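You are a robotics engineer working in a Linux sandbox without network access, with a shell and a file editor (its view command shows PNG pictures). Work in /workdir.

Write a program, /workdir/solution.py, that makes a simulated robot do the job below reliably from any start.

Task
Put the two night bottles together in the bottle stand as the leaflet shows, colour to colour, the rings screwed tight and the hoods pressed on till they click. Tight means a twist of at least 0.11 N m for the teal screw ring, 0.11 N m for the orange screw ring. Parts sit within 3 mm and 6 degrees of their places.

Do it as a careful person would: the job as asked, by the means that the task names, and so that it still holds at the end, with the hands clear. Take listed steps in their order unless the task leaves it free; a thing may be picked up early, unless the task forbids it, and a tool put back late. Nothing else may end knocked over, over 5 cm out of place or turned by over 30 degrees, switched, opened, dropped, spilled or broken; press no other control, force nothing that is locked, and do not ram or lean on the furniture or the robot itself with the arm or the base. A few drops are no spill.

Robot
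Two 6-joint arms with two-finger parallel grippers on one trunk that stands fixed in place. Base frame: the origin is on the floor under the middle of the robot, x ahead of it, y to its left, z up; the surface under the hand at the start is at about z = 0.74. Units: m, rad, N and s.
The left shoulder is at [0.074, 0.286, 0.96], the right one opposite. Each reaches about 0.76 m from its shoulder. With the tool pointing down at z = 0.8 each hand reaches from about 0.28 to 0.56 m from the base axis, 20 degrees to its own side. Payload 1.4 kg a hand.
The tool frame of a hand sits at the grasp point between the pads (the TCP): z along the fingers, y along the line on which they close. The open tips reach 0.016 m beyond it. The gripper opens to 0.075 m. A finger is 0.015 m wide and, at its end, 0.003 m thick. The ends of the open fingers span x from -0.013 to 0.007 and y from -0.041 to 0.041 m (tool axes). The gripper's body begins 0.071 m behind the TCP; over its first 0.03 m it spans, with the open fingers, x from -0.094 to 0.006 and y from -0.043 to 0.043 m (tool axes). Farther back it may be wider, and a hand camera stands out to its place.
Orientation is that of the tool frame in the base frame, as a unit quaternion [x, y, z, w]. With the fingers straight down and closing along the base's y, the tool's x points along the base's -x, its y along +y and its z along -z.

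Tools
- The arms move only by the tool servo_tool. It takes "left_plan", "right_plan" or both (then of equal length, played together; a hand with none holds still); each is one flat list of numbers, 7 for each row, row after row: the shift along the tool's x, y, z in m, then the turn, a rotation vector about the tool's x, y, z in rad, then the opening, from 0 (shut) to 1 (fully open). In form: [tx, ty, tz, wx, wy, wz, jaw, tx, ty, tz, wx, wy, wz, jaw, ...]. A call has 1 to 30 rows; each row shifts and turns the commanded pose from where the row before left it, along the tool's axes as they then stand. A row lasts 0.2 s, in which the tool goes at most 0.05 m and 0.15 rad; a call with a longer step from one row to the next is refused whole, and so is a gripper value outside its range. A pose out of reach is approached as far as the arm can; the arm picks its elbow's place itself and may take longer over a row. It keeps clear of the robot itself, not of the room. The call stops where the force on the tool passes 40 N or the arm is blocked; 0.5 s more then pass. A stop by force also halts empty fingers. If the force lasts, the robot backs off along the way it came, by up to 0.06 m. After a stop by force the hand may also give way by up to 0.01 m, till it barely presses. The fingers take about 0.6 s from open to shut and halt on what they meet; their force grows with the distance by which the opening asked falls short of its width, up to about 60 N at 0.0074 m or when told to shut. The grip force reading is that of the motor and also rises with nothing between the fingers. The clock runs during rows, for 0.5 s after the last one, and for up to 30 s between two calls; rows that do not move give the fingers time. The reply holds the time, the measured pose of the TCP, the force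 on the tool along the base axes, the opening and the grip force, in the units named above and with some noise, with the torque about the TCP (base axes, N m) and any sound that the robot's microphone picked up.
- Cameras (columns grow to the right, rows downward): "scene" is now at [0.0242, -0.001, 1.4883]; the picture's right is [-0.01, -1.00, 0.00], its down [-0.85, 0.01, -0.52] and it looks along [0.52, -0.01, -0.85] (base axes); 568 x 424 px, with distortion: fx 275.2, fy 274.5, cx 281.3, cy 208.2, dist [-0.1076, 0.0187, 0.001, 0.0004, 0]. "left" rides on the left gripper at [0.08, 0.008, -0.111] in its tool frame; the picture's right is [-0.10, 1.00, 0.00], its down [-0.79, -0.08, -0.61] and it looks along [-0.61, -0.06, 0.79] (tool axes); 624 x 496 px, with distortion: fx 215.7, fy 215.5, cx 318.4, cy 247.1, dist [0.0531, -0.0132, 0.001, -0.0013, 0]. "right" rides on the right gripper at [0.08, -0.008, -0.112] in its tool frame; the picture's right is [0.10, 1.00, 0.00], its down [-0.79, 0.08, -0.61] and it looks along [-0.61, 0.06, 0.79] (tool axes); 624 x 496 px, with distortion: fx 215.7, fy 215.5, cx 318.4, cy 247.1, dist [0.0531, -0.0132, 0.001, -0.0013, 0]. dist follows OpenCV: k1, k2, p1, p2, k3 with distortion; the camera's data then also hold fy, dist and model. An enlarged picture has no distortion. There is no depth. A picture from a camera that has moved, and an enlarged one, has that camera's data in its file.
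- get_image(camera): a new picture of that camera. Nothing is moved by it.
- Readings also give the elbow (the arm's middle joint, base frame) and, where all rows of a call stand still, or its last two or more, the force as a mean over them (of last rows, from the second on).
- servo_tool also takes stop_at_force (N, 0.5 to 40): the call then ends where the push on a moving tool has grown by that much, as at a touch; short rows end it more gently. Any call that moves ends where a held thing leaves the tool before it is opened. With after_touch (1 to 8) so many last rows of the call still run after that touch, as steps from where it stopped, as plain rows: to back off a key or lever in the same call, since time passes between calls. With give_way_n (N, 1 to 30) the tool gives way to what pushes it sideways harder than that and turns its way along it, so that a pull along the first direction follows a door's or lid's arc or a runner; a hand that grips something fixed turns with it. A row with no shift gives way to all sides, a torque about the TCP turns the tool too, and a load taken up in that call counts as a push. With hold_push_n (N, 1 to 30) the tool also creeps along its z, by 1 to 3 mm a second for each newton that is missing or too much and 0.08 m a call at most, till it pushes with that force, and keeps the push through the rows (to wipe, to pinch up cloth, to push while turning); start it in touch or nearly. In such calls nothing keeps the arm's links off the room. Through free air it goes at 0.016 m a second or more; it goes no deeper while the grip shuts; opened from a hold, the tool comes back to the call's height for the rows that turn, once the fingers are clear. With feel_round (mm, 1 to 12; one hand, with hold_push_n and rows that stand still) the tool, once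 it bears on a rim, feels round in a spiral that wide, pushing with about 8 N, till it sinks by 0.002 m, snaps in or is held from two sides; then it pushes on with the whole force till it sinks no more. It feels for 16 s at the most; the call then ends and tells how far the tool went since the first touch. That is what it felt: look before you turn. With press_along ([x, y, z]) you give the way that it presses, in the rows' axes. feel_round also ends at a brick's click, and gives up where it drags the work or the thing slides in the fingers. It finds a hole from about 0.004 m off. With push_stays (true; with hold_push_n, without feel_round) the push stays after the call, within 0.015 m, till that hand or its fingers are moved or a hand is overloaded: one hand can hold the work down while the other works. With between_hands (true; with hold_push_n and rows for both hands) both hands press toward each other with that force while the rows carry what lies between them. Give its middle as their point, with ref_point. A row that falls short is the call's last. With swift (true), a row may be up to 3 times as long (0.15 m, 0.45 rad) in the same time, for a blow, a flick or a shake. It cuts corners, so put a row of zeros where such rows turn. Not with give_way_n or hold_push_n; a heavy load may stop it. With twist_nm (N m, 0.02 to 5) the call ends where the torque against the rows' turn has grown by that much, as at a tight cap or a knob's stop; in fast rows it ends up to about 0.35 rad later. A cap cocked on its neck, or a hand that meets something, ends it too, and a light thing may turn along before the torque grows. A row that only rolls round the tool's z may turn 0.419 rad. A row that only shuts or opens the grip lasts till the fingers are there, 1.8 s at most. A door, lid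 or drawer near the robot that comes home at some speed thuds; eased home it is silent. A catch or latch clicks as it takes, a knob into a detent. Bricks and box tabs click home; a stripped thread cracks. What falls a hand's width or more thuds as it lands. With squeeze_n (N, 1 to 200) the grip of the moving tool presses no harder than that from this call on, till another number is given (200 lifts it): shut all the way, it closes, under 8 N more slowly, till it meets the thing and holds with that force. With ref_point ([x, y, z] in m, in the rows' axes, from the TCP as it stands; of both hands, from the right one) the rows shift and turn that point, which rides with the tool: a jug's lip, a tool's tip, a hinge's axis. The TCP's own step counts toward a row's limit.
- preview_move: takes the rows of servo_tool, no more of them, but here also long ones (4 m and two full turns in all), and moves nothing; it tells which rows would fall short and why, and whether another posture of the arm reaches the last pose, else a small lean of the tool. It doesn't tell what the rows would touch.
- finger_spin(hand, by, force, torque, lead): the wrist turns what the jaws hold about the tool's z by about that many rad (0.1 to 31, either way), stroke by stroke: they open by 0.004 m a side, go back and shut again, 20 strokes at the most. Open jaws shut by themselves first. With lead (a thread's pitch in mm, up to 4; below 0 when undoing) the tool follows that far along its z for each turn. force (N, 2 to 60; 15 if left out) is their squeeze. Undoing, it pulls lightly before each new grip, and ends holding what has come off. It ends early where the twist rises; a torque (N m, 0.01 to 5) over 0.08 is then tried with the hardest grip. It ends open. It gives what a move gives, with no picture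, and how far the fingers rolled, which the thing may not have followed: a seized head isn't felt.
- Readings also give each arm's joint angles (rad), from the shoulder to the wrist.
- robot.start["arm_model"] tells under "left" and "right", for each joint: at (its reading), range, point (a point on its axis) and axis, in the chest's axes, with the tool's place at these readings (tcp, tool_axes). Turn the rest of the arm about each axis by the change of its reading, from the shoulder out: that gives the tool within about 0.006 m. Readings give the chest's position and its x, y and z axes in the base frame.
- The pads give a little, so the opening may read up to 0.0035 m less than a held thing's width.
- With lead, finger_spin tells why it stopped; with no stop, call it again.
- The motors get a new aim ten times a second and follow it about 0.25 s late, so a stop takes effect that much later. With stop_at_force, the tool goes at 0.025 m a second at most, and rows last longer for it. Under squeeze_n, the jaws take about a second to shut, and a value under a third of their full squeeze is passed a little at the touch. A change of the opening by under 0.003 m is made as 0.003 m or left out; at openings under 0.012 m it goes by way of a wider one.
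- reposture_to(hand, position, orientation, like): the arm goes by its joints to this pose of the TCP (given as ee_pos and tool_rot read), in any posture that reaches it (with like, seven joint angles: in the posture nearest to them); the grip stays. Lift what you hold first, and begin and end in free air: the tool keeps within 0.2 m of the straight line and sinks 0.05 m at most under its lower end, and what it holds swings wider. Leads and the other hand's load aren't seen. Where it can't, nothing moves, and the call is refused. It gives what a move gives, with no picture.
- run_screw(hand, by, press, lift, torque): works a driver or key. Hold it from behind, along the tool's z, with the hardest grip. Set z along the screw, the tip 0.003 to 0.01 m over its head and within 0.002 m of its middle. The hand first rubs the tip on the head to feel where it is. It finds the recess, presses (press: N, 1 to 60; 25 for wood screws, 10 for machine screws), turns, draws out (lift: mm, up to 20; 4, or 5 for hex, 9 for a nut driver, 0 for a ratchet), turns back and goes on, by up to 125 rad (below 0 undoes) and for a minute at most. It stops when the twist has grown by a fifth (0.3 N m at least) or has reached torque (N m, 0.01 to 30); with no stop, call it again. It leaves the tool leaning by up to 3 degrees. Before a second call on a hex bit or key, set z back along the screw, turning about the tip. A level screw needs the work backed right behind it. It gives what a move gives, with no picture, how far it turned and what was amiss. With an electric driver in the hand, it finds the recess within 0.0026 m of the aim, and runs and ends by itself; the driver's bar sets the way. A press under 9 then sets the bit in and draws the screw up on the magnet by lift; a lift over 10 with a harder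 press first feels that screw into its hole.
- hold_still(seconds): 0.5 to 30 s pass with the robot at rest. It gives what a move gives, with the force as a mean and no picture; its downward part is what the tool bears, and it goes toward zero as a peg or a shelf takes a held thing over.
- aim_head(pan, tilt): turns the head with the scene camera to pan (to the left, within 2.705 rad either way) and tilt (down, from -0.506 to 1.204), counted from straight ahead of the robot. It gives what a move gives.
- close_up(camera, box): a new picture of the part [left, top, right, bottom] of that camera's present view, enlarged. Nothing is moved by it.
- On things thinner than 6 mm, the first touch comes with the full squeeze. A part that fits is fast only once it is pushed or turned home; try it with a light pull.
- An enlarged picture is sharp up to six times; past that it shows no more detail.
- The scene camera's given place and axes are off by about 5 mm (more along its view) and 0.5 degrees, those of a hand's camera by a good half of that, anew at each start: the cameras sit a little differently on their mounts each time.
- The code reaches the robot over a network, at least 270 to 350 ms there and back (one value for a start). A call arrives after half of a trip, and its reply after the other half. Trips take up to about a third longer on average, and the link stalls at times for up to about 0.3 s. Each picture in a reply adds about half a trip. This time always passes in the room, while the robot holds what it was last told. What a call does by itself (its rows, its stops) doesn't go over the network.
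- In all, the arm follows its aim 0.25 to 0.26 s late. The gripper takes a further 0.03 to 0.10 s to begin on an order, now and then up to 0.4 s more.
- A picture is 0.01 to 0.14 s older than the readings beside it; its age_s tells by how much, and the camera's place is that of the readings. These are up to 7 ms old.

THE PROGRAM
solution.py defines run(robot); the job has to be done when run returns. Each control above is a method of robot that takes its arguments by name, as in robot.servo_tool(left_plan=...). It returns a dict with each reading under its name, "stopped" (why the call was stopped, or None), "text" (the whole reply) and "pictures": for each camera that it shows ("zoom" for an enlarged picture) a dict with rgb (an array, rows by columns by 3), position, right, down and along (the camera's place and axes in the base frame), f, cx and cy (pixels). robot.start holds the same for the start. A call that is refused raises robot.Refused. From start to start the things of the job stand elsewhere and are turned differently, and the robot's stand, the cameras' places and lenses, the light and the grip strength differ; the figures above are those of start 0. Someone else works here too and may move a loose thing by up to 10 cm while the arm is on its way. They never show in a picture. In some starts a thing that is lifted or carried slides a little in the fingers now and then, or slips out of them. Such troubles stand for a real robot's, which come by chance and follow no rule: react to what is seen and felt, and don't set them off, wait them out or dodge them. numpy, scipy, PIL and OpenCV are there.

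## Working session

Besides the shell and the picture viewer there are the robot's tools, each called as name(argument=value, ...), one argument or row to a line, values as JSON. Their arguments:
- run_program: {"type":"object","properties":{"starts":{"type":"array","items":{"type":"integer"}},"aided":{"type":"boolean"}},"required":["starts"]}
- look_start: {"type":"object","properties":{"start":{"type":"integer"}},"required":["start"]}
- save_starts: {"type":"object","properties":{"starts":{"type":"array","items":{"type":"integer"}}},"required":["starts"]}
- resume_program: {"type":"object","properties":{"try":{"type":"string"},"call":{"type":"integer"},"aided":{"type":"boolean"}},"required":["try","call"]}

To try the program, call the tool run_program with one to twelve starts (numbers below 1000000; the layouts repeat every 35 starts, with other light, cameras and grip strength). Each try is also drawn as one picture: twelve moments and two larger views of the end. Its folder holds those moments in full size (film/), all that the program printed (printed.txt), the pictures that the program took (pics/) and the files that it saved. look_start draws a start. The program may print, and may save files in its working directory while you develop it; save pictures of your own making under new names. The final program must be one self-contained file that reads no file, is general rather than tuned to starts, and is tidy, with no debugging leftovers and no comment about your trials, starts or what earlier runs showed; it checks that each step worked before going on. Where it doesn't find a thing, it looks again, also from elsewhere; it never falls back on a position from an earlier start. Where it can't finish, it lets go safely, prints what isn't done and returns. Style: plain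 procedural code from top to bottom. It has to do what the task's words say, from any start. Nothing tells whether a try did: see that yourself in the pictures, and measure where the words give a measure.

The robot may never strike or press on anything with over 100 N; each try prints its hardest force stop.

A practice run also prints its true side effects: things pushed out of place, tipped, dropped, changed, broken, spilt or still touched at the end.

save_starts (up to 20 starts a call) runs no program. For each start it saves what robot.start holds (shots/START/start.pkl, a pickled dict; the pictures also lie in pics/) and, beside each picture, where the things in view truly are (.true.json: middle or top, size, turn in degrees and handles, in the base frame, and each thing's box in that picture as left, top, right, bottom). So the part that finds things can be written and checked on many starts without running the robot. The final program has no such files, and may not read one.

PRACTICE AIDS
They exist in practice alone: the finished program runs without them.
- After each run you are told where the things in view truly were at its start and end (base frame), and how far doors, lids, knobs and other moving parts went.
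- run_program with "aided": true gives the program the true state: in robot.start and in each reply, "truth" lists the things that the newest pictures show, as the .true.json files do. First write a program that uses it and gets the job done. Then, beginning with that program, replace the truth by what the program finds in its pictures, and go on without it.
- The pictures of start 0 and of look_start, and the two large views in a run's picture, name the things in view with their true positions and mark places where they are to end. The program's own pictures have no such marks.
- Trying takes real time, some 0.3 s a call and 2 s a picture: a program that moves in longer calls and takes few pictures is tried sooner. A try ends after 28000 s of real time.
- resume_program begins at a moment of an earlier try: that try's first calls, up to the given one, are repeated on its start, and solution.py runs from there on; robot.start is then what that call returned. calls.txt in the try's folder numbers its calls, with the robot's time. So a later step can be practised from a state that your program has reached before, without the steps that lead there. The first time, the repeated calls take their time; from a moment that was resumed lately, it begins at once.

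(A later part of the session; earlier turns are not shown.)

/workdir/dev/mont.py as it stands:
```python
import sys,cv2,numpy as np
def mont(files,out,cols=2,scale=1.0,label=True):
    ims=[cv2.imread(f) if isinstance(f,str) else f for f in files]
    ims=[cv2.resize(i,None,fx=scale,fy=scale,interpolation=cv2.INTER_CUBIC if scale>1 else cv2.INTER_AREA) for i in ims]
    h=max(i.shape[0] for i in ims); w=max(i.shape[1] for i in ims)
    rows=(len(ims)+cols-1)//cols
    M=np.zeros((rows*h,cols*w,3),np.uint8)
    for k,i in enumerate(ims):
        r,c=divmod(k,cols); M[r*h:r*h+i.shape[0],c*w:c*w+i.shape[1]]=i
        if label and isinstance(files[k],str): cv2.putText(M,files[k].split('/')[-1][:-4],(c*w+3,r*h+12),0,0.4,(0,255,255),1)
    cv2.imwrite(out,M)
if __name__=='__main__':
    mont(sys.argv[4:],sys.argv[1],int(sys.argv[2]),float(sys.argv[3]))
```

View /tmp/m.png

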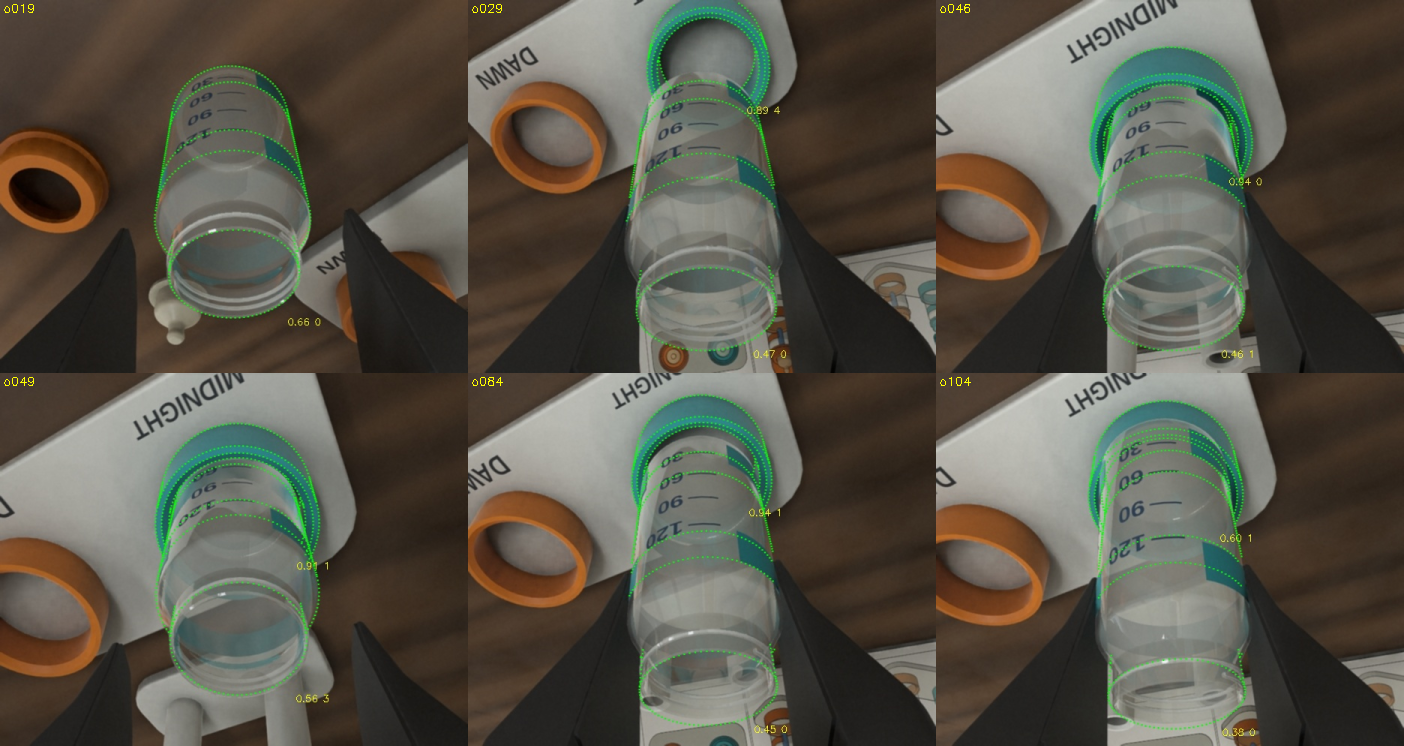

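```bash
cd /workdir && grep -v "check left\|check right\|unload" runs/022_start1/log.txt | cut -c1-190 | sed -n '/fit_in teal tube/,/#182/p' | head -90
```

```text
#97 CHECKPOINT fit_in teal tube t 192.0 cpu 7
#97 pick teal tube right lean 20 az 0 cost 0.8 open 44.4
#98  travel right [544.3, -270.3, 925.9] miss [0.7, -0.3, 0.3] F [2.4, -0.0, 1.4] T [-0.04, 0.09, 0.03] o 0.044/0.0
#104   appr 45.0 True miss [0.2, 0.4, 0.3] rot 0.4 F [-0.9, -0.1, 1.8] T [-0.01, 0.07, -0.03] o 0.044/0.0
#105  look teal tube ttub:0.69/1 x  [-0.0, -0.0] true [543, -275, 779] t0 est-true [2.9, 1.5, 0.4]
#107   appr 22.0 True miss [1.2, 0.7, 1.4] rot 0.2 F [-0.4, -0.2, 1.9] T [0.01, 0.05, -0.02] o 0.044/0.1
#108  look teal tube ttub:0.74/0 x  [-0.0, -0.0] true [543, -275, 779] t0 est-true [2.6, 1.0, 0.4]
#110   appr 8.0 True miss [-0.4, -0.6, -0.7] rot 0.1 F [-0.3, 0.2, 1.5] T [0.02, 0.09, -0.03] o 0.044/0.0
#113   appr 0 True miss [0.3, 0.4, -0.7] rot 0.1 F [-3.3, 0.1, 1.4] T [-0.02, 0.0, -0.06] o 0.044/0.0
#114   jaws 0 F [-0.6, 0.4, 1.4] T [-0.03, 0.05, -0.04] o 0.0209/12.2
#115   rise F [0.5, 0.3, -2.2] T [0.0, -0.07, -0.03] o 0.0209/12.7
#115 CHECKPOINT seat teal tube t 231.8 cpu 8
#116  travel right [319.7, 89.1, 955.2] miss [-2.8, 1.0, 3.6] F [4.0, 6.0, 1.4] T [-0.05, 0.03, -0.02] o 0.0209/12.0
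#118  look teal tube tbot:0.67/3 ttub:0.63/2 x [27.3, -0.2, 86.8] [-0.2, 0.2] true [320, 78, 901] t2 est-true [5.9, 6.0, -3.5]
#119   appr 70.5 True miss [-1.7, 2.0, -0.0] rot 0.7 F [3.9, 5.8, 1.3] T [-0.08, -0.02, -0.02] o 0.0209/12.7
#125   appr 20.0 True miss [0.7, 0.4, 0.2] rot 0.2 F [0.2, 0.9, 1.4] T [-0.07, -0.03, -0.01] o 0.0209/12.3
#126  look teal tube tsoc:0.89/1 tbot:0.54/1 ttub:0.48/1 x [25.7, -0.2, 87.2] [-0.3, -0.8] true [314, 84, 849] t1 est-true [7.1, 7.9, -5.6]
#130   appr 9.0 True miss [1.5, 1.8, 1.0] rot 0.5 F [-1.5, -2.0, 0.8] T [-0.06, -0.02, 0.01] o 0.0209/12.6
#131   rise F [0.4, 0.4, -0.6] T [-0.01, -0.06, 0.02] o 0.0209/12.4
#134   appr 9.0 True miss [1.2, 0.8, 1.5] rot 0.2 F [2.8, 4.6, 0.2] T [-0.03, 0.02, 0.02] o 0.0209/12.3
#137   appr 0 True miss [0.3, 0.7, -0.6] rot 0.2 F [0.1, 1.6, 3.2] T [-0.07, 0.05, -0.02] o 0.0209/12.2
#138  look teal tube tsoc:0.90/0 tbot:0.54/1 ttub:0.52/0 x [24.2, -0.2, 87.4] [-0.3, -2.0] true [313, 82, 831] t2 est-true [7.6, 9.2, -5.6]
#139   jaws 35.4 F [0.0, 0.5, 0.8] T [-0.06, -0.03, -0.02] o 0.0349/0.2
#140   rise F [0.2, 0.7, -2.3] T [0.04, -0.07, -0.01] o 0.0349/0.0
#141  look teal tube tsoc:0.89/2 tbot:0.71/1 ttub:0.47/1 x [2.0, -0.5, 33.2] [-0.5, -0.9] true [314, 81, 828] t13 est-true [7.3, 10.7, -3.2]
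#141 CHECKPOINT fit_in orange tube t 281.4 cpu 9
#141 pick orange tube left lean 36 az 350 cost 1.4 open 44.4
#142  travel right [250.0, -500.0, 1000.0] miss [-3.9, 0.1, 2.0] F [1.8, -1.6, 0.1] T [-0.08, -0.02, -0.08] o 0.0349/0.0
#143  travel left [615.1, 219.5, 925.4] miss [2.9, 0.4, 0.6] F [-2.8, 0.3, 0.4] T [0.01, 0.08, -0.03] o 0.044/0.1
#148   appr 45.0 True miss [0.3, -0.4, -0.0] rot 0.2 F [0.6, -0.1, 1.8] T [0.04, 0.08, -0.02] o 0.044/0.1
#149  look orange tube otub:0.78/0 x  [0.0, -0.1] true [619, 217, 779] t0 est-true [2.1, 1.3, 0.4]
#151   appr 22.0 True miss [-0.4, -0.3, 0.9] rot 0.3 F [-0.5, -0.3, 1.9] T [0.03, 0.1, 0.0] o 0.044/0.0
#152  look orange tube otub:0.79/0 x  [0.0, -0.1] true [619, 217, 779] t0 est-true [2.3, 1.3, 0.4]
#154   appr 8.0 True miss [0.5, 1.5, 0.0] rot 0.2 F [-6.5, 1.0, 0.8] T [0.01, 0.06, 0.01] o 0.044/0.1
#156   appr 0 True miss [-0.3, -0.2, 0.2] rot 0.1 F [2.5, -0.3, 0.9] T [-0.01, 0.08, -0.02] o 0.044/0.0
#157   jaws 0 F [0.7, -0.2, 0.5] T [0.0, 0.06, 0.03] o 0.0211/13.6
#158   rise F [0.3, -0.1, -2.6] T [-0.06, -0.07, -0.02] o 0.0211/12.9
#158 CHECKPOINT seat orange tube t 325.1 cpu 9
#159  travel left [418.5, 51.0, 953.6] miss [2.8, -1.4, 3.4] F [0.5, 0.0, 0.1] T [-0.01, 0.04, -0.06] o 0.0211/13.2
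#161  look orange tube obot:0.70/3 otub:0.68/0 x [45.2, -0.3, 75.0] [0.6, 0.5] true [416, 47, 905] t1 est-true [6.9, 1.7, -3.7]
#163   appr 70.5 True miss [-0.4, -0.5, -0.5] rot 0.1 F [3.2, -2.3, 0.7] T [0.1, 0.03, -0.01] o 0.0211/13.2
#168   appr 20.0 True miss [-0.4, 0.1, -0.8] rot 0.3 F [-0.6, 0.6, 1.8] T [0.09, 0.01, 0.02] o 0.0211/13.5
#169  look orange tube osoc:0.82/1 obot:0.62/6 otub:0.63/0 x [45.1, -0.2, 74.9] [0.6, 0.4] true [419, 46, 850] t1 est-true [6.6, 1.4, -4.1]
#173   appr 9.0 True miss [0.5, 0.1, 0.4] rot 0.6 F [-1.8, 1.1, 1.0] T [0.04, 0.01, 0.04] o 0.0211/13.7
#176   appr 0 True miss [-0.3, 0.6, -0.1] rot 0.2 F [0.5, -0.8, 2.1] T [0.05, 0.04, 0.06] o 0.0211/13.0
#177  look orange tube osoc:0.79/1 obot:0.52/1 otub:0.34/2! x [45.1, -0.2, 74.9] [0.6, 0.4] true [412, 48, 829] t9 est-true [12.6, -1.9, -4.3]
#178   jaws 35.4 F [1.0, -1.5, 1.4] T [0.05, 0.06, 0.05] o 0.0351/0.1
#179   rise F [0.0, -1.2, -2.6] T [-0.02, -0.06, 0.05] o 0.0351/0.0
#180  look orange tube osoc:0.83/1 obot:0.61/1 otub:0.42/6! x [1.2, -1.4, 33.0] [0.0, 0.0] true [411, 46, 828] t13 est-true [13.8, 0.1, -3.3]
#181  look orange tube osoc:0.84/0 obot:0.55/2 otub:0.40/0! x [1.2, -1.4, 33.0] [0.0, 0.0] true [411, 46, 828] t13 est-true [13.8, 0.1, -3.4]
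#181 PRINT the orange tube does not show in its place
#181 CHECKPOINT fit_in orange tube t 364.7 cpu 10
#182  travel left [250.0, 500.0, 1000.0] miss [-1.2, -1.1, 1.1] F [0.0, 0.1, -2.3] T [0.06, 0.0, 0.03] o 0.0351/0.2
```

```bash
cd /workdir && python3 dev/mont.py /tmp/m.png 3 0.75 runs/022_start1/o{118,126,141,169,177,180}.jpg; grep "look .* bottle" runs/022_start1/log.txt | cut -c1-170
```

```text
#16  look teal bottle tbot:0.61/0 x  [-0.0, -0.0] true [418, 220, 790] t0 est-true [5.0, 2.1, 0.0]
#19  look teal bottle tbot:0.63/0 x  [-0.0, -0.0] true [418, 220, 790] t0 est-true [4.6, 1.8, 0.0]
#28  look teal bottle tsoc:0.90/6 tbot:0.38/0 x [9.9, -0.1, 71.4] [0.3, -0.5] true [317, 88, 885] t0 est-true [7.4, 1.4, -0.9]
#35  look teal bottle tsoc:0.95/1 tbot:0.38/0 x [9.7, -0.1, 71.4] [0.4, -0.7] true [315, 89, 839] t1 est-true [8.6, 0.8, -3.1]
#45  look teal bottle tsoc:0.95/0 tbot:0.47/3 x [9.9, -0.1, 71.8] [0.4, -0.9] true [316, 89, 804] t0 est-true [7.8, 0.9, -2.9]
#48  look teal bottle tsoc:0.91/1 tbot:0.67/0 x [1.4, -0.6, 10.4] [0.2, -0.9] true [315, 89, 802] t0 est-true [7.5, 1.2, -1.5]
#57  look orange bottle obot:0.61/1 x  [-0.0, -0.0] true [617, -94, 790] t0 est-true [2.8, 5.4, 0.0]
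#61  look orange bottle obot:0.63/1 x  [-0.0, -0.0] true [617, -94, 790] t0 est-true [2.7, 5.5, 0.0]
#77  look orange bottle osoc:0.91/2 obot:0.39/3 x [40.4, -0.3, 61.9] [0.2, 2.6] true [417, 37, 884] t1 est-true [7.5, 5.2, -4.2]
#83  look orange bottle osoc:0.91/2 obot:0.38/2 x [40.4, -0.4, 62.1] [0.1, 2.8] true [418, 40, 841] t3 est-true [7.9, 6.0, -3.6]
#94  look orange bottle osoc:0.92/4 obot:0.35/1! x [40.4, -0.4, 62.1] [0.1, 2.8] true [417, 42, 804] t4 est-true [8.5, 6.6, -2.5]
#97  look orange bottle osoc:0.82/2 obot:0.64/0 x [1.4, 1.0, 10.4] [-0.4, 0.5] true [420, 44, 802] t0 est-true [5.3, 5.4, -1.4]
```

View /tmp/m.png

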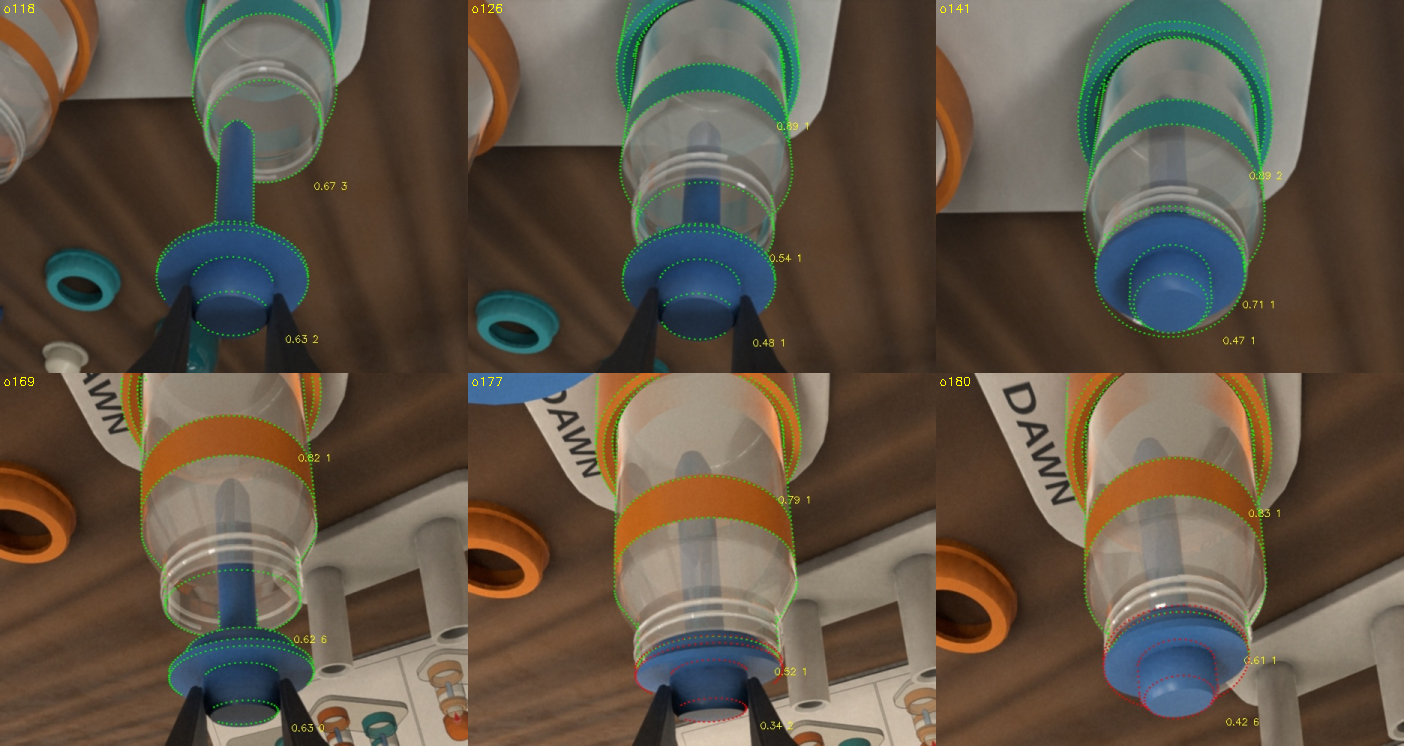

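```bash
cd /workdir && ls runs/022_start1/pics | sed -n '1,12p'; ls runs/022_start1/pics | wc -l; cat runs/022_start1/pics/$(ls runs/022_start1/pics | grep zoom | grep json | sed -n 20p); cat dev/model2.py; cat dev/mont.py; ls runs/022_start1/pics | grep zoom | grep png | tr '\n' ' '
```

```text
000_left.json
000_left.png
000_right.json
000_right.png
000_scene.json
000_scene.png
003_zoom.json
003_zoom.png
006_zoom.json
006_zoom.png
007_scene.json
007_scene.png
180
{"position": [0.2685, -0.0137, 1.0315], "right": [-0.9236, 0.3774, -0.0669], "down": [0.1372, 0.4887, 0.8616], "along": [0.3579, 0.7866, -0.5032], "f": 738.3, "cx": 319.5, "cy": 473.9, "age_s": 0.084}import sys;sys.path.insert(0,'/workdir/dev')
from vis0 import *
from mont import mont
views=pickle.load(open('/workdir/dev/views.pkl','rb'))
M={
 'ring':(lambda a:([(a[0],0),(28.5,0),(28.5,a[1]),(a[2],a[1]),(a[3],a[6]),(a[4],a[6]),(a[4],a[5]),(a[0],a[5]),(a[0],0)],[]),[22,3,25,25,17,15,17]),
 'teat':(lambda a:([(0,0),(21,0),(21,a[0]),(a[1],a[0]),(a[2],12),(a[3],17),(a[4],22),(a[5],27),(a[6],30),(a[7],33),(a[8],36),(2,a[9]),(0,a[9])],[]),[2.5,15.5,15.5,14.5,11,5,4.5,5.3,4.5,38]),
 'tube':(lambda a:([(0,0),(a[0],0),(a[1],a[6]),(a[1],a[2]),(21,a[2]),(21,a[3]),(a[4],a[3]),(a[4],a[7]-.8),(a[5],a[7]),(0,a[7])],[]),[2.5,5.5,66.5,68.5,10.5,9.7,6,79]),
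 'hood':(lambda a:([(0,0),(29,0),(29,a[0]),(a[1],a[0]+.5),(a[2],18),(a[3],30),(a[4],40),(a[5],47),(a[6],52),(a[7],54),(0,54)],[]),[5,28,27.5,26.5,25,22,17,12]),
 'bottle':(lambda a:([(0,0),(a[0],0),(27.5,3),(27.5,a[1]),(a[2],a[3]),(a[2],a[8]),(0,a[8])],[(27.5,a[4]),(27.5,a[5]),(27.5,a[6]),(27.5,a[7])]),[25,74,20.5,84,4,16,57,69,100]),
 'socket':(lambda a:([(a[0],a[1]),(a[2],a[1]),(a[2],36),(a[3],36),(a[0],a[4]),(a[0],a[1])],[]),[28.5,10,33,30.5,33]),
}
ims=[]
for k,(f,a0) in M.items():
    a=np.array(a0,float);V=[v for v in views if v['k']==k]
    for v in V: prep(v['cam']);v['d']=np.zeros(6)
    for sig in (6,5,4,3,3,2,2,1.5,1.5,1.5):
        sh=shape(*f(a));na=len(a);N=na+6*len(V);Js=[];es=[];ws=[]
        shs=[shape(*f(a+.01*np.eye(na)[i])) for i in range(na)]
        for j,v in enumerate(V):
            cam=v['cam'];mid=v['c']+[0,0,sh['h']/2]
            P,T,A=contour(sh,cam['p']-v['c'],.001);P+=v['c'];uv,n=normals(cam,P,T);e,w=edges(cam,uv,n,sig if v['hand'] else max(1,sig/2));w*=inview(cam,uv)
            J=np.zeros((len(P),N))
            for i in range(6): J[:,na+6*j+i]=((project(moved(cam,1e-5*np.eye(6)[i],mid),P)-uv)*n).sum(1)/1e-5
            for i in range(na): J[:,i]=((project(cam,cpoints(shs[i],A)[0]+v['c'])-uv)*n).sum(1)/.01
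            Js.append(J);es.append(e);ws.append(w)
        J=np.concatenate(Js);e=np.concatenate(es);w=np.concatenate(ws);d=np.zeros(N)
        pr=np.concatenate([np.full(na,1.)]+[[.004]*3+[.03 if v['hand'] else .005]*3 for v in V])**-2*10
        x0=np.concatenate([(a-a0)*.1]+[np.r_[0,0,0,v['d'][3:]] for v in V])
        for it in range(6):
            ww=w/(1+((e-J@d)/(sig*.6))**2);d=np.linalg.solve(J.T@(J*ww[:,None])+np.diag(pr),J.T@(ww*e)-pr*x0)
        a+=d[:na]
        for j,v in enumerate(V): v['cam']=moved(v['cam'],d[na+6*j:na+6*j+6],v['c']+[0,0,sh['h']/2]);v['d']+=d[na+6*j:na+6*j+6]
    print(k,np.round(a,2),np.median(abs(e)));sh=shape(*f(a))
    for v in V: print('   ',v['hand'],np.round(v['d'][:3]*1000,1),np.round(np.degrees(v['d'][3:]),1))
    for v in [[v for v in V if v['hand']][-1],[v for v in V if not v['hand']][-1]]:
        cam=v['cam'];P,T,A=contour(sh,cam['p']-v['c']);uv=project(cam,P+v['c']);m=(uv.min(0)+uv.max(0))/2;h=(uv.max(0)-uv.min(0)).max()/2+10;s=240/h
        im=draw(cam,uv,s);ims.append(cv2.getRectSubPix(im,(480,480),(float(m[0]*s),float(m[1]*s))))
mont(ims,'v/a.png',4)
import sys,cv2,numpy as np
def mont(files,out,cols=2,scale=1.0,label=True):
    ims=[cv2.imread(f) if isinstance(f,str) else f for f in files]
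    ims=[cv2.resize(i,None,fx=scale,fy=scale,interpolation=cv2.INTER_CUBIC if scale>1 else cv2.INTER_AREA) for i in ims]
    h=max(i.shape[0] for i in ims); w=max(i.shape[1] for i in ims)
    rows=(len(ims)+cols-1)//cols
    M=np.zeros((rows*h,cols*w,3),np.uint8)
    for k,i in enumerate(ims):
        r,c=divmod(k,cols); M[r*h:r*h+i.shape[0],c*w:c*w+i.shape[1]]=i
        if label and isinstance(files[k],str): cv2.putText(M,files[k].split('/')[-1][:-4],(c*w+3,r*h+12),0,0.4,(0,255,255),1)
    cv2.imwrite(out,M)
if __name__=='__main__':
    mont(sys.argv[4:],sys.argv[1],int(sys.argv[2]),float(sys.argv[3]))
003_zoom.png 006_zoom.png 008_zoom.png 009_zoom.png 010_zoom.png 019_zoom.png 023_zoom.png 035_zoom.png 044_zoom.png 057_zoom.png 061_zoom.png 073_zoom.png 078_zoom.png 098_zoom.png 105_zoom.png 118_zoom.png 122_zoom.png 131_zoom.png 135_zoom.png 147_zoom.png 156_zoom.png 169_zoom.png 173_zoom.png 182_zoom.png 185_zoom.png 195_zoom.png 204_zoom.png 213_zoom.png 216_zoom.png 217_zoom.png 221_zoom.png 222_zoom.png 223_zoom.png 245_zoom.png 246_zoom.png 247_zoom.png 268_zoom.png 269_zoom.png 270_zoom.png 291_zoom.png 292_zoom.png 293_zoom.png 
```

```bash
cd /workdir && python3 - <<'EOF'
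import cv2,numpy as np,sys
sys.path.insert(0,'dev')
from mont import mont
ims=[]
for f,box in (('022_start1/pics/204',(190,160,470,400)),('022_start1/pics/147',(170,30,450,270)),('022_start1/pics/122',(170,220,470,480)),('022_start1/pics/061',(170,220,470,480))):
    im=cv2.imread(f'runs/{f}_zoom.png');print(im.shape)
    c=im[box[1]:box[3],box[0]:box[2]];c=(255*(c/255.)**.8).astype(np.uint8);ims.append(cv2.resize(c,(700,600),interpolation=cv2.INTER_CUBIC))
mont(ims,'/tmp/m.png',2)
EOF
```

```text
(497, 624, 3)
(497, 624, 3)
(497, 624, 3)
(497, 624, 3)
```

View /tmp/m.png

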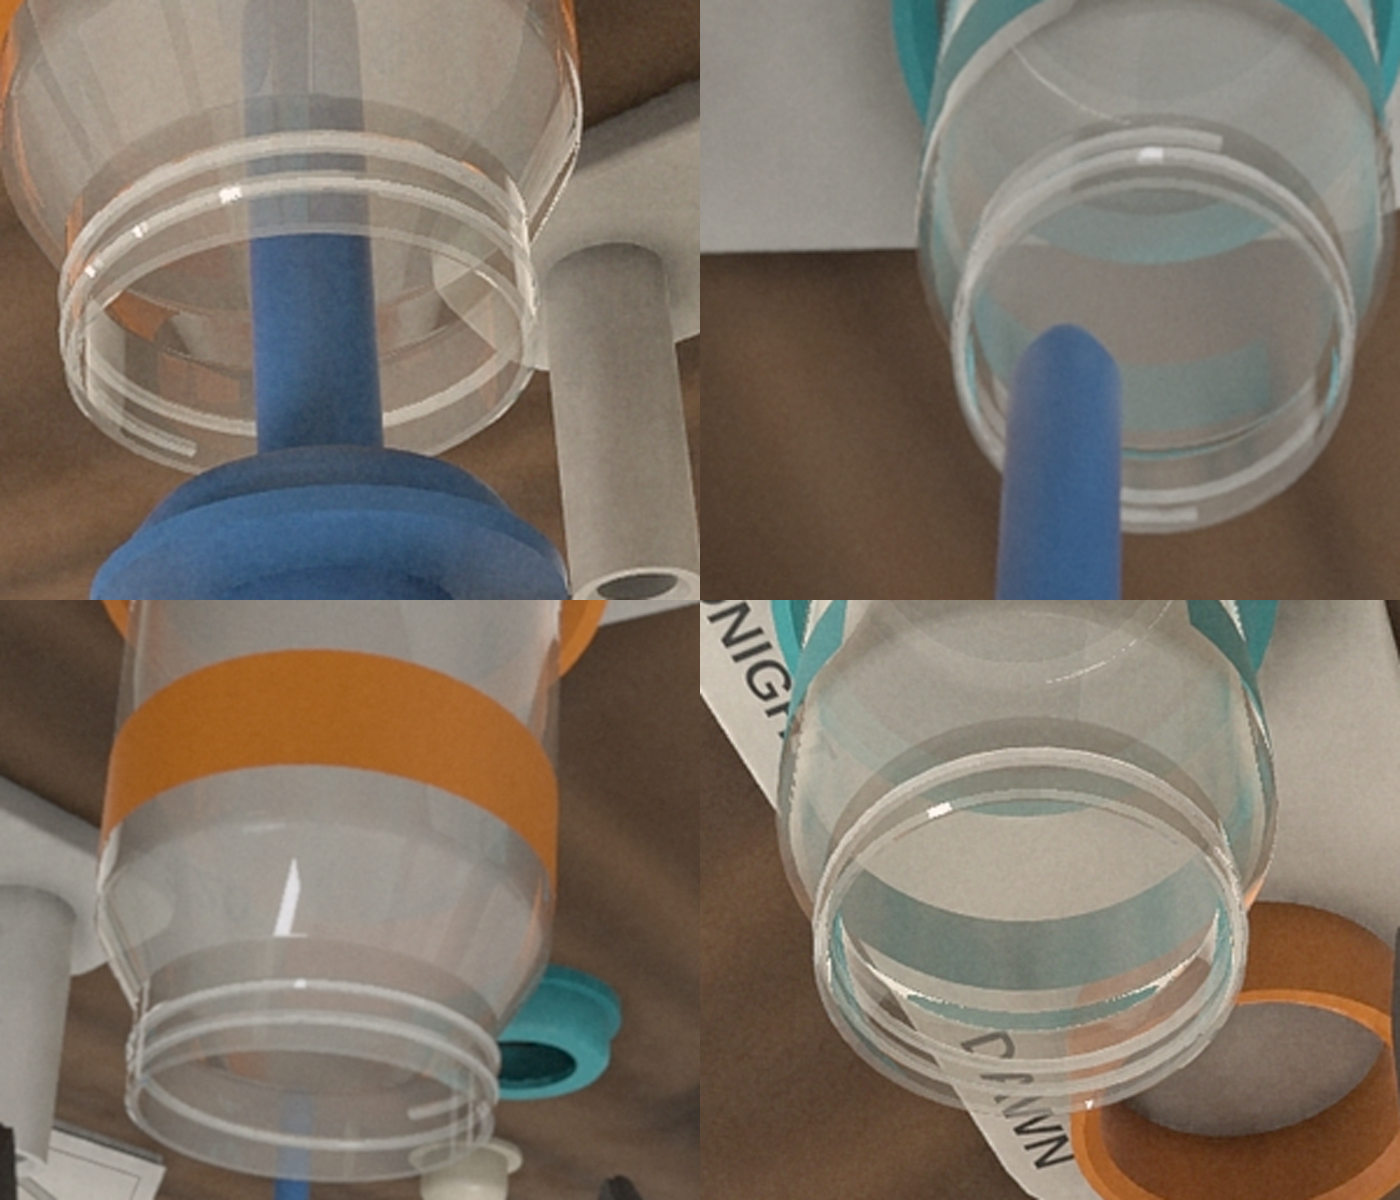

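```bash
cd /workdir && grep -v "check left\|check right\|unloaded\|rise" runs/022_start23/log.txt | cut -c1-175 | sed -n '/seat teal ring/,/seat orange ring/p' | head -64
```

```text
#293 CHECKPOINT seat teal ring t 596.0 cpu 15
#294  travel right [250.0, -500.0, 1000.0] miss [2.2, -1.5, -1.6] F [0.4, -0.1, 1.5] T [0.03, 0.05, -0.08] o 0.0445/0.1
#295  travel left [462.6, 106.4, 931.1] miss [0.5, -0.3, 2.8] F [6.7, -3.5, 0.9] T [0.03, 0.04, 0.02] o 0.0506/9.7
#297  look teal ring tbot:0.76/1 ttub:0.65/0 ttea:0.44/1 trin:0.72/3 x [2.3, -0.0, 24.4] [-0.4, 0.2] true [460, 108, 913] t1 est-true [3.6, -0.9, -1.0]
#299   appr 49.0 True miss [-0.1, -0.8, -0.7] rot 0.1 F [2.9, -1.5, 0.3] T [0.06, -0.01, 0.04] o 0.0506/9.2
#302   appr 23.0 True miss [0.0, 0.0, -0.4] rot 0.4 F [3.4, -1.6, 0.7] T [0.06, 0.02, 0.01] o 0.0506/9.1
#303  look teal ring tsoc:0.90/1 tbot:0.80/1 ttub:0.57/0 ttea:0.38/0 trin:0.70/0 x [2.4, 0.0, 24.3] [-0.4, 0.5] true [461, 106, 881] t0 est-true [4.0, -0.5, -2.6]
#307   appr 12.0 True miss [0.6, -0.6, 0.6] rot 0.1 F [-2.9, 1.7, -0.5] T [0.07, 0.02, -0.04] o 0.0506/8.9
#311   appr 0 True miss [0.7, 0.4, 0.2] rot 0.3 F [-0.3, 0.5, 1.6] T [0.04, 0.02, -0.01] o 0.0506/9.1
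#312  look teal ring tsoc:0.88/0 tbot:0.77/1 ttea:0.46/3 trin:0.80/0 x [2.2, 0.0, 24.6] [-0.4, 0.3] true [460, 107, 859] t1 est-true [4.2, -1.5, -2.4]
#312   unload from [462.1, 106.5, 872.7] F [-0.3, 0.5, 1.6] T [0.04, 0.02, -0.01] o 0.0506/9.1
#313   jaws 63.3 F [-3.6, 1.9, 0.6] T [0.04, 0.04, -0.01] o 0.0634/0.1
#315  look teal ring tsoc:0.88/2 tbot:0.79/0 ttea:0.49/2 trin:0.70/3 x [0.7, -0.6, 92.7] [0.8, 0.0] true [460, 107, 857] t0 est-true [4.1, -1.7, -3.6]
#315 CHECKPOINT screw_on teal ring t 637.1 cpu 16
#315 strokes left [ 10.  60. 170.]
#316  travel left [462.9, 105.1, 921.0] miss [-0.5, 2.7, 2.0] F [0.9, -0.3, 0.8] T [-0.04, -0.03, -0.06] o 0.0749/0.0
#321   appr 12.0 True miss [-0.6, 0.0, 1.0] rot 0.1 F [-5.8, 2.7, -0.7] T [0.03, -0.02, 0.03] o 0.0749/0.1
#322  look teal ring tsoc:0.84/2 tbot:0.58/6 ttea:0.31/1 trin:0.72/8 x [-0.2, 0.2, 94.1] [0.0, 0.0] true [460, 107, 857] t0 est-true [3.0, -1.0, -2.2]
#326   appr 0 True miss [0.4, 0.7, -0.5] rot 0.3 F [2.0, -1.1, -0.0] T [0.0, 0.03, 0.01] o 0.0749/0.1
#327   jaws 0 F [-0.9, 0.5, 0.0] T [-0.02, -0.01, -0.01] o 0.0499/37.5
#328   press [462.5, 104.3, 866.7] F [1.7, -0.5, 14.6] T [0.28, 0.25, -0.01] o 0.0499/37.4
#329   unload from [462.7, 106.8, 863.8] F [-4.4, 0.4, 17.1] T [-0.02, 0.12, 0.06] o 0.0496/36.6
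#332   jaws 75.0 F [-5.6, 3.4, 0.1] T [0.0, 0.0, 0.04] o 0.0746/0.0
#336  look teal ring tsoc:0.58/3 tbot:0.48/3 ttea:0.45/8 trin:0.75/12 x [-0.2, 0.0, 94.7] [0.0, 0.1] true [461, 106, 855] t0 est-true [1.8, -0.1, 0.4]
#337   appr 0 True miss [0.6, -2.2, 0.7] rot 1.1 F [5.7, -2.8, -0.2] T [0.05, 0.05, -0.01] o 0.0746/0.0
#344   appr 0 True miss [-1.7, 0.7, 0.6] rot 0.4 F [-4.5, 2.2, 0.1] T [0.05, -0.01, 0.01] o 0.0746/0.2
#348   appr 0 True miss [0.2, 0.4, -0.1] rot 0.4 F [5.6, -2.5, 0.1] T [0.02, 0.05, 0.04] o 0.0746/0.0
#349   jaws 0 F [5.5, -2.3, 0.5] T [0.01, 0.05, -0.01] o 0.0496/36.8
#350   press [461.9, 103.8, 865.7] F [2.0, -0.5, 14.4] T [0.24, 0.31, -0.02] o 0.0496/36.9
#351   unload from [463.2, 105.2, 861.9] F [-1.0, 0.2, 16.6] T [0.01, 0.11, 0.07] o 0.0496/36.5
#354   jaws 75.0 F [-4.8, 2.1, 0.5] T [-0.01, 0.03, 0.03] o 0.0746/0.1
#358  look teal ring tsoc:0.92/0 tbot:0.56/5 ttea:0.32/11 trin:0.71/26 x [0.1, 0.0, 91.9] [-0.0, 0.0] true [461, 106, 853] t0 est-true [2.0, -0.0, -0.5]
#359   appr 0 True miss [0.8, -0.7, 1.2] rot 0.6 F [4.6, -2.5, 0.2] T [0.02, 0.02, 0.01] o 0.0746/0.0
#365   appr 0 True miss [-1.1, -0.3, -0.6] rot 0.4 F [0.3, -0.6, 1.3] T [-0.01, -0.05, 0.05] o 0.0746/0.1
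#366   jaws 0 F [-1.5, 0.5, 0.8] T [0.04, 0.04, 0.06] o 0.0493/37.1
#367   press [463.5, 105.1, 865.0] F [-1.1, 0.7, 15.1] T [0.26, 0.17, -0.01] o 0.0493/36.8
#368   unload from [463.2, 106.7, 861.2] F [1.1, -1.8, 17.8] T [0.07, 0.17, 0.2] o 0.049/34.4
#370   jaws 75.0 F [-5.7, 2.5, 0.5] T [-0.04, -0.01, 0.04] o 0.0749/0.1
#374  look teal ring tsoc:0.88/0 tbot:0.58/4 ttea:0.55/16 trin:0.74/21 x [0.2, 0.1, 90.8] [-0.0, 0.0] true [461, 106, 852] t0 est-true [2.1, 0.2, -0.6]
#374   appr 0 True miss [2.2, 0.8, 0.9] rot 0.4 F [1.2, -1.1, -1.1] T [-0.06, 0.02, -0.05] o 0.0749/0.1
#380   appr 0 True miss [1.0, -0.6, 0.4] rot 0.1 F [0.7, -0.1, 1.0] T [-0.01, 0.04, -0.02] o 0.0749/0.1
#381   jaws 0 F [-0.9, 0.2, 0.9] T [-0.01, 0.03, 0.05] o 0.0486/35.8
#382   press [462.7, 105.7, 863.0] F [1.8, -1.1, 15.4] T [0.3, 0.29, 0.01] o 0.0486/35.2
#383   TEXT stopped in row 4 (left hand): the torque grew by the amount asked; the commanded pose is now the measured one
#384   press [461.0, 105.4, 863.2] F [2.1, -0.8, 15.6] T [0.39, 0.31, -0.01] o 0.0486/35.5
#385   unload from [459.9, 104.0, 862.8] F [-0.1, -0.3, 16.6] T [0.35, 0.19, 0.38] o 0.0486/35.3
#388   jaws 75.0 F [-5.3, 2.5, 0.1] T [-0.01, 0.02, -0.01] o 0.0746/0.1
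#390  look teal ring tsoc:0.86/1 tbot:0.54/2 ttea:0.52/9 trin:0.73/8 x [0.2, 0.0, 90.2] [-0.1, 0.1] true [459, 106, 852] t0 est-true [3.8, 0.1, -1.2]
#391 CHECKPOINT fit_in orange ring t 818.5 cpu 19
#391 pick orange ring right lean 20 az 30 cost 0.8 open 72.3
#392  travel left [250.0, 500.0, 1000.0] miss [9.5, 3.9, 1.4] F [-1.9, -2.8, -1.7] T [0.01, 0.05, 0.06] o 0.0746/0.0
#393  travel right [349.0, -141.8, 875.3] miss [7.0, 0.3, -1.4] F [0.5, 0.3, 1.7] T [-0.04, 0.01, 0.04] o 0.0726/0.1
#399   appr 45.0 True miss [-0.2, -0.9, 0.4] rot 0.4 F [-0.6, -0.3, 2.2] T [0.02, 0.03, 0.0] o 0.0726/0.1
#400  look orange ring orin:0.81/0 x  [-0.0, -0.0] true [346, -142, 748] t0 est-true [5.0, 2.3, 0.4]
#402   appr 22.0 True miss [0.4, 0.8, 0.7] rot 0.0 F [-1.3, -0.2, 2.1] T [-0.01, 0.07, -0.06] o 0.0726/0.1
#403  look orange ring orin:0.79/0 x  [-0.1, -0.0] true [346, -142, 748] t0 est-true [5.2, 2.1, 0.4]
#406   appr 8.0 True miss [-1.1, 0.0, -0.5] rot 0.1 F [-0.3, 0.2, 2.4] T [-0.04, 0.07, -0.02] o 0.0726/0.1
#409   appr 0 True miss [0.2, -0.3, 0.5] rot 0.2 F [0.0, -0.2, 2.6] T [-0.03, 0.06, 0.01] o 0.0726/0.1
#410   jaws 0 F [0.2, -0.1, 1.0] T [0.02, 0.03, -0.01] o 0.0493/12.3
#411 CHECKPOINT seat orange ring t 866.5 cpu 19
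```

```bash
cd /workdir && grep -v "check left\|check right\|unloaded\|rise\|appr" runs/022_start23/log.txt | cut -c1-175 | sed -n '/seat orange ring/,/#666/p' | grep -v "jaws 75" | head -70
```

```text
#411 CHECKPOINT seat orange ring t 866.5 cpu 19
#412  travel right [460.5, -8.0, 929.7] miss [9.9, 0.8, 0.6] F [-1.3, -1.1, -1.4] T [-0.03, 0.04, -0.06] o 0.0493/11.7
#414  look orange ring obot:0.71/1 otub:0.87/2 otea:0.65/7 orin:0.64/1 x [3.6, 0.0, 22.7] [-0.0, 0.4] true [449, -8, 915] t1 est-true [5.2, 2.1, -1.9]
#422  look orange ring obot:0.74/0 otub:0.95/1 otea:0.65/4 orin:0.67/0 x [3.6, 0.1, 22.6] [-0.0, 0.4] true [459, -6, 882] t1 est-true [4.6, 2.4, -2.3]
#430  look orange ring osoc:0.92/1 obot:0.69/5 otea:0.42/1 orin:0.65/0 x [3.4, 0.1, 22.9] [0.0, 0.3] true [459, -7, 858] t1 est-true [6.5, 2.6, -2.0]
#430   unload from [461.9, -7.6, 870.2] F [0.3, 0.3, 2.0] T [-0.03, 0.06, 0.02] o 0.049/11.2
#431   jaws 63.3 F [1.0, 1.2, 1.4] T [-0.09, 0.0, -0.04] o 0.063/0.1
#433  look orange ring osoc:0.87/2 obot:0.67/4 otea:0.42/3 orin:0.58/1 x [1.2, 0.9, 93.4] [-0.4, 1.1] true [460, -7, 857] t0 est-true [6.0, 2.5, -3.0]
#433 CHECKPOINT screw_on orange ring t 907.9 cpu 21
#433 strokes right [ 28. 100. 130.]
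#434  travel right [465.3, -9.5, 921.1] miss [-3.2, -0.3, 1.1] F [-1.6, -0.5, 0.0] T [-0.02, -0.04, -0.05] o 0.0749/0.0
#440  look orange ring obot:0.47/0 otea:0.46/3 orin:0.67/1 x [-0.1, 0.1, 94.8] [-0.1, 0.0] true [460, -7, 857] t0 est-true [5.8, 1.3, -1.7]
#450   jaws 0 F [2.0, 0.9, 0.4] T [-0.03, 0.04, -0.1] o 0.0486/36.8
#451   press [466.4, -8.5, 866.2] F [0.7, -1.0, 14.1] T [-0.03, -0.01, 0.01] o 0.0486/36.8
#452   unload from [467.7, -7.2, 865.2] F [-6.6, -2.7, 17.6] T [-0.23, 0.0, 0.06] o 0.0486/35.7
#458  look orange ring obot:0.57/4 otea:0.40/4 orin:0.70/5 x [-0.2, 0.2, 93.6] [-0.2, -0.0] true [460, -5, 855] t0 est-true [5.9, -0.4, -0.9]
#465   jaws 0 F [2.7, 1.3, -0.2] T [-0.05, -0.04, 0.0] o 0.0541/36.8
#465 PRINT the jaws did not close on the orange ring as they should
#466   jaws 68.1 F [-0.3, 0.0, -1.2] T [-0.01, 0.0, 0.02] o 0.0682/0.1
#467 CHECKPOINT screw_on orange ring t 986.1 cpu 22
#467 strokes right [ 28. 100. 130.]
#468  travel right [466.6, -9.5, 919.2] miss [2.7, -2.8, 7.5] F [3.1, 1.7, -1.0] T [0.05, -0.04, 0.02] o 0.0749/0.0
#474  look orange ring obot:0.49/1 otea:0.39/3 orin:0.66/4 x [-0.3, 0.2, 93.4] [-0.2, -0.0] true [459, -6, 855] t0 est-true [6.6, 1.3, -1.1]
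#483   jaws 0 F [4.8, 2.6, 1.4] T [-0.08, 0.0, -0.03] o 0.049/36.4
#484   press [465.8, -5.0, 865.3] F [2.5, -0.4, 13.9] T [0.02, 0.0, 0.01] o 0.0486/35.9
#485   unload from [467.9, -4.0, 863.1] F [-5.8, -3.6, 17.4] T [-0.21, 0.03, 0.07] o 0.0486/35.2
#492  look orange ring obot:0.51/0 otea:0.43/4 orin:0.66/4 x [-0.3, 0.2, 92.3] [-0.2, -0.0] true [461, -4, 854] t0 est-true [4.8, -0.4, -1.2]
#499   jaws 0 F [6.7, 3.5, 0.6] T [-0.03, 0.01, 0.02] o 0.0541/36.9
#499 PRINT the jaws did not close on the orange ring as they should
#500   jaws 68.1 F [6.6, 3.7, 0.6] T [0.0, 0.03, -0.01] o 0.0682/0.0
#501 CHECKPOINT screw_on orange ring t 1060.8 cpu 23
#501 strokes right [ 28. 100. 130.]
#502  travel right [466.5, -8.6, 917.9] miss [3.6, -1.1, 7.4] F [1.4, 0.4, -2.0] T [-0.04, -0.08, 0.0] o 0.0749/0.0
#509  look orange ring obot:0.55/2 otea:0.43/1 orin:0.64/1 x [-0.3, 0.3, 92.3] [-0.2, 0.0] true [460, -6, 854] t0 est-true [6.0, 1.7, -1.1]
#514   jaws 0 F [1.9, 1.1, -0.1] T [0.02, 0.02, 0.02] o 0.0483/36.3
#515   press [466.3, -6.6, 863.0] F [1.4, -0.1, 13.8] T [-0.16, -0.03, 0.07] o 0.0483/36.8
#516   unload from [468.0, -4.3, 861.1] F [-5.0, -2.6, 17.4] T [-0.3, 0.09, 0.09] o 0.0486/36.8
#523  look orange ring obot:0.50/0 otea:0.40/5 orin:0.66/2 x [-0.3, 0.3, 91.0] [-0.2, 0.0] true [461, -5, 853] t0 est-true [5.3, 0.9, -1.4]
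#530   jaws 0 F [2.4, 1.0, 2.9] T [-0.07, -0.07, 0.02] o 0.0499/36.7
#531   press [466.4, -6.1, 862.2] F [2.2, -0.8, 14.5] T [-0.05, -0.12, 0.06] o 0.0499/37.5
#532   unload from [466.4, -2.9, 859.9] F [-6.6, -4.0, 17.5] T [-0.21, -0.06, 0.15] o 0.0499/37.0
#538  look orange ring osoc:0.79/0 obot:0.55/4 otea:0.44/7 orin:0.67/11 x [-0.4, 0.4, 89.5] [-0.1, -0.0] true [461, -5, 852] t0 est-true [5.5, 1.1, -1.8]
#544   jaws 0 F [5.0, 2.6, 0.4] T [-0.03, 0.03, 0.02] o 0.0493/36.9
#545   press [466.5, -5.4, 861.5] F [1.9, -0.8, 13.7] T [0.04, -0.11, 0.09] o 0.0493/36.3
#546   TEXT stopped in row 5 (right hand): the torque grew by the amount asked; the commanded pose is now the measured one
#547   press [466.4, -3.4, 859.9] F [-2.7, -3.9, 15.4] T [-0.05, -0.04, 0.01] o 0.0486/33.1
#548   unload from [464.6, -1.9, 860.1] F [-1.4, -5.6, 17.5] T [0.13, 0.1, 0.43] o 0.0486/32.8
#553  look orange ring osoc:0.84/0 obot:0.34/1! otea:0.51/5 orin:0.65/14 x [-0.3, 0.3, 90.0] [-0.1, 0.0] true [460, -4, 852] t0 est-true [6.4, 0.3, -1.4]
#554 CHECKPOINT fit_in teal hood t 1182.0 cpu 25
#554 pick teal hood left lean 10 az 0 cost 0.7 open 75.0
#555  travel right [250.0, -500.0, 1000.0] miss [-15.4, -30.3, -23.4] F [3.3, -2.1, 1.0] T [0.0, -0.05, -0.02] o 0.0746/0.1
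#556  travel left [527.1, 260.1, 874.9] miss [4.1, -5.1, 5.9] F [-7.3, 0.5, -0.5] T [-0.03, 0.07, -0.04] o 0.0746/0.1
#562  look teal hood thoo:0.70/1 x  [0.0, -0.0] true [529, 262, 767] t0 est-true [-1.5, -0.3, -0.7]
#565  look teal hood thoo:0.72/2 x  [0.0, -0.1] true [529, 262, 767] t0 est-true [-1.5, -0.3, -0.7]
#572   jaws 0 F [-1.5, 0.2, 2.0] T [-0.01, 0.07, 0.02] o 0.0499/14.6
#573 CHECKPOINT seat teal hood t 1226.4 cpu 26
#574  travel right [250.0, -500.0, 1000.0] miss [4.3, -1.1, -1.6] F [0.0, 0.0, 1.6] T [0.09, 0.0, -0.07] o 0.0746/0.1
#575  travel left [461.9, 108.0, 937.3] miss [-1.2, -4.4, 5.9] F [6.7, -3.1, 1.0] T [0.06, 0.03, 0.04] o 0.0499/14.0
#577  look teal hood trin:0.76/0 thoo:0.49/2 x [3.9, -0.0, 31.6] [-0.1, 3.5] true [461, 112, 928] t2 est-true [5.5, -0.8, -1.6]
#583  look teal hood tbot:0.82/0 trin:0.89/2 thoo:0.53/0 x [4.0, -0.0, 31.6] [-0.1, 4.1] true [459, 110, 902] t3 est-true [5.2, -0.3, -1.4]
#593  look teal hood tbot:0.83/3 trin:0.93/0 thoo:0.52/1 x [5.5, -0.0, 31.9] [-0.2, 7.6] true [458, 107, 877] t4 est-true [5.7, 0.6, -2.0]
#594   TEXT heard: snap
#594   press [462.8, 108.1, 872.0] F [-1.8, 1.2, 20.0] T [0.0, 0.06, 0.0] o 0.055/19.5
#594   unload from [462.8, 108.1, 872.0] F [-1.8, 1.2, 20.0] T [0.0, 0.06, 0.0] o 0.055/19.5
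#597   jaws 69.0 F [-1.4, 0.8, -0.2] T [0.03, 0.0, -0.03] o 0.0691/0.0
#599  look teal hood tsoc:0.93/3 tbot:0.78/7 trin:0.55/1 thoo:0.60/1 x [2.3, -1.4, 89.1] [-0.1, -1.2] true [462, 106, 874] t0 est-true [4.0, 0.0, -5.5]
#599 CHECKPOINT fit_in orange hood t 1276.4 cpu 27
#599 pick orange hood right lean 20 az 0 cost 0.8 open 75.0
#600  travel left [250.0, 500.0, 1000.0] miss [16.1, 6.6, 0.0] F [-2.4, -2.6, -2.3] T [-0.04, 0.01, 0.01] o 0.0691/0.1
#601  travel right [357.1, -313.9, 875.3] miss [9.4, 2.6, 0.8] F [3.5, -0.0, -0.4] T [-0.06, 0.06, 0.05] o 0.0746/0.1
```

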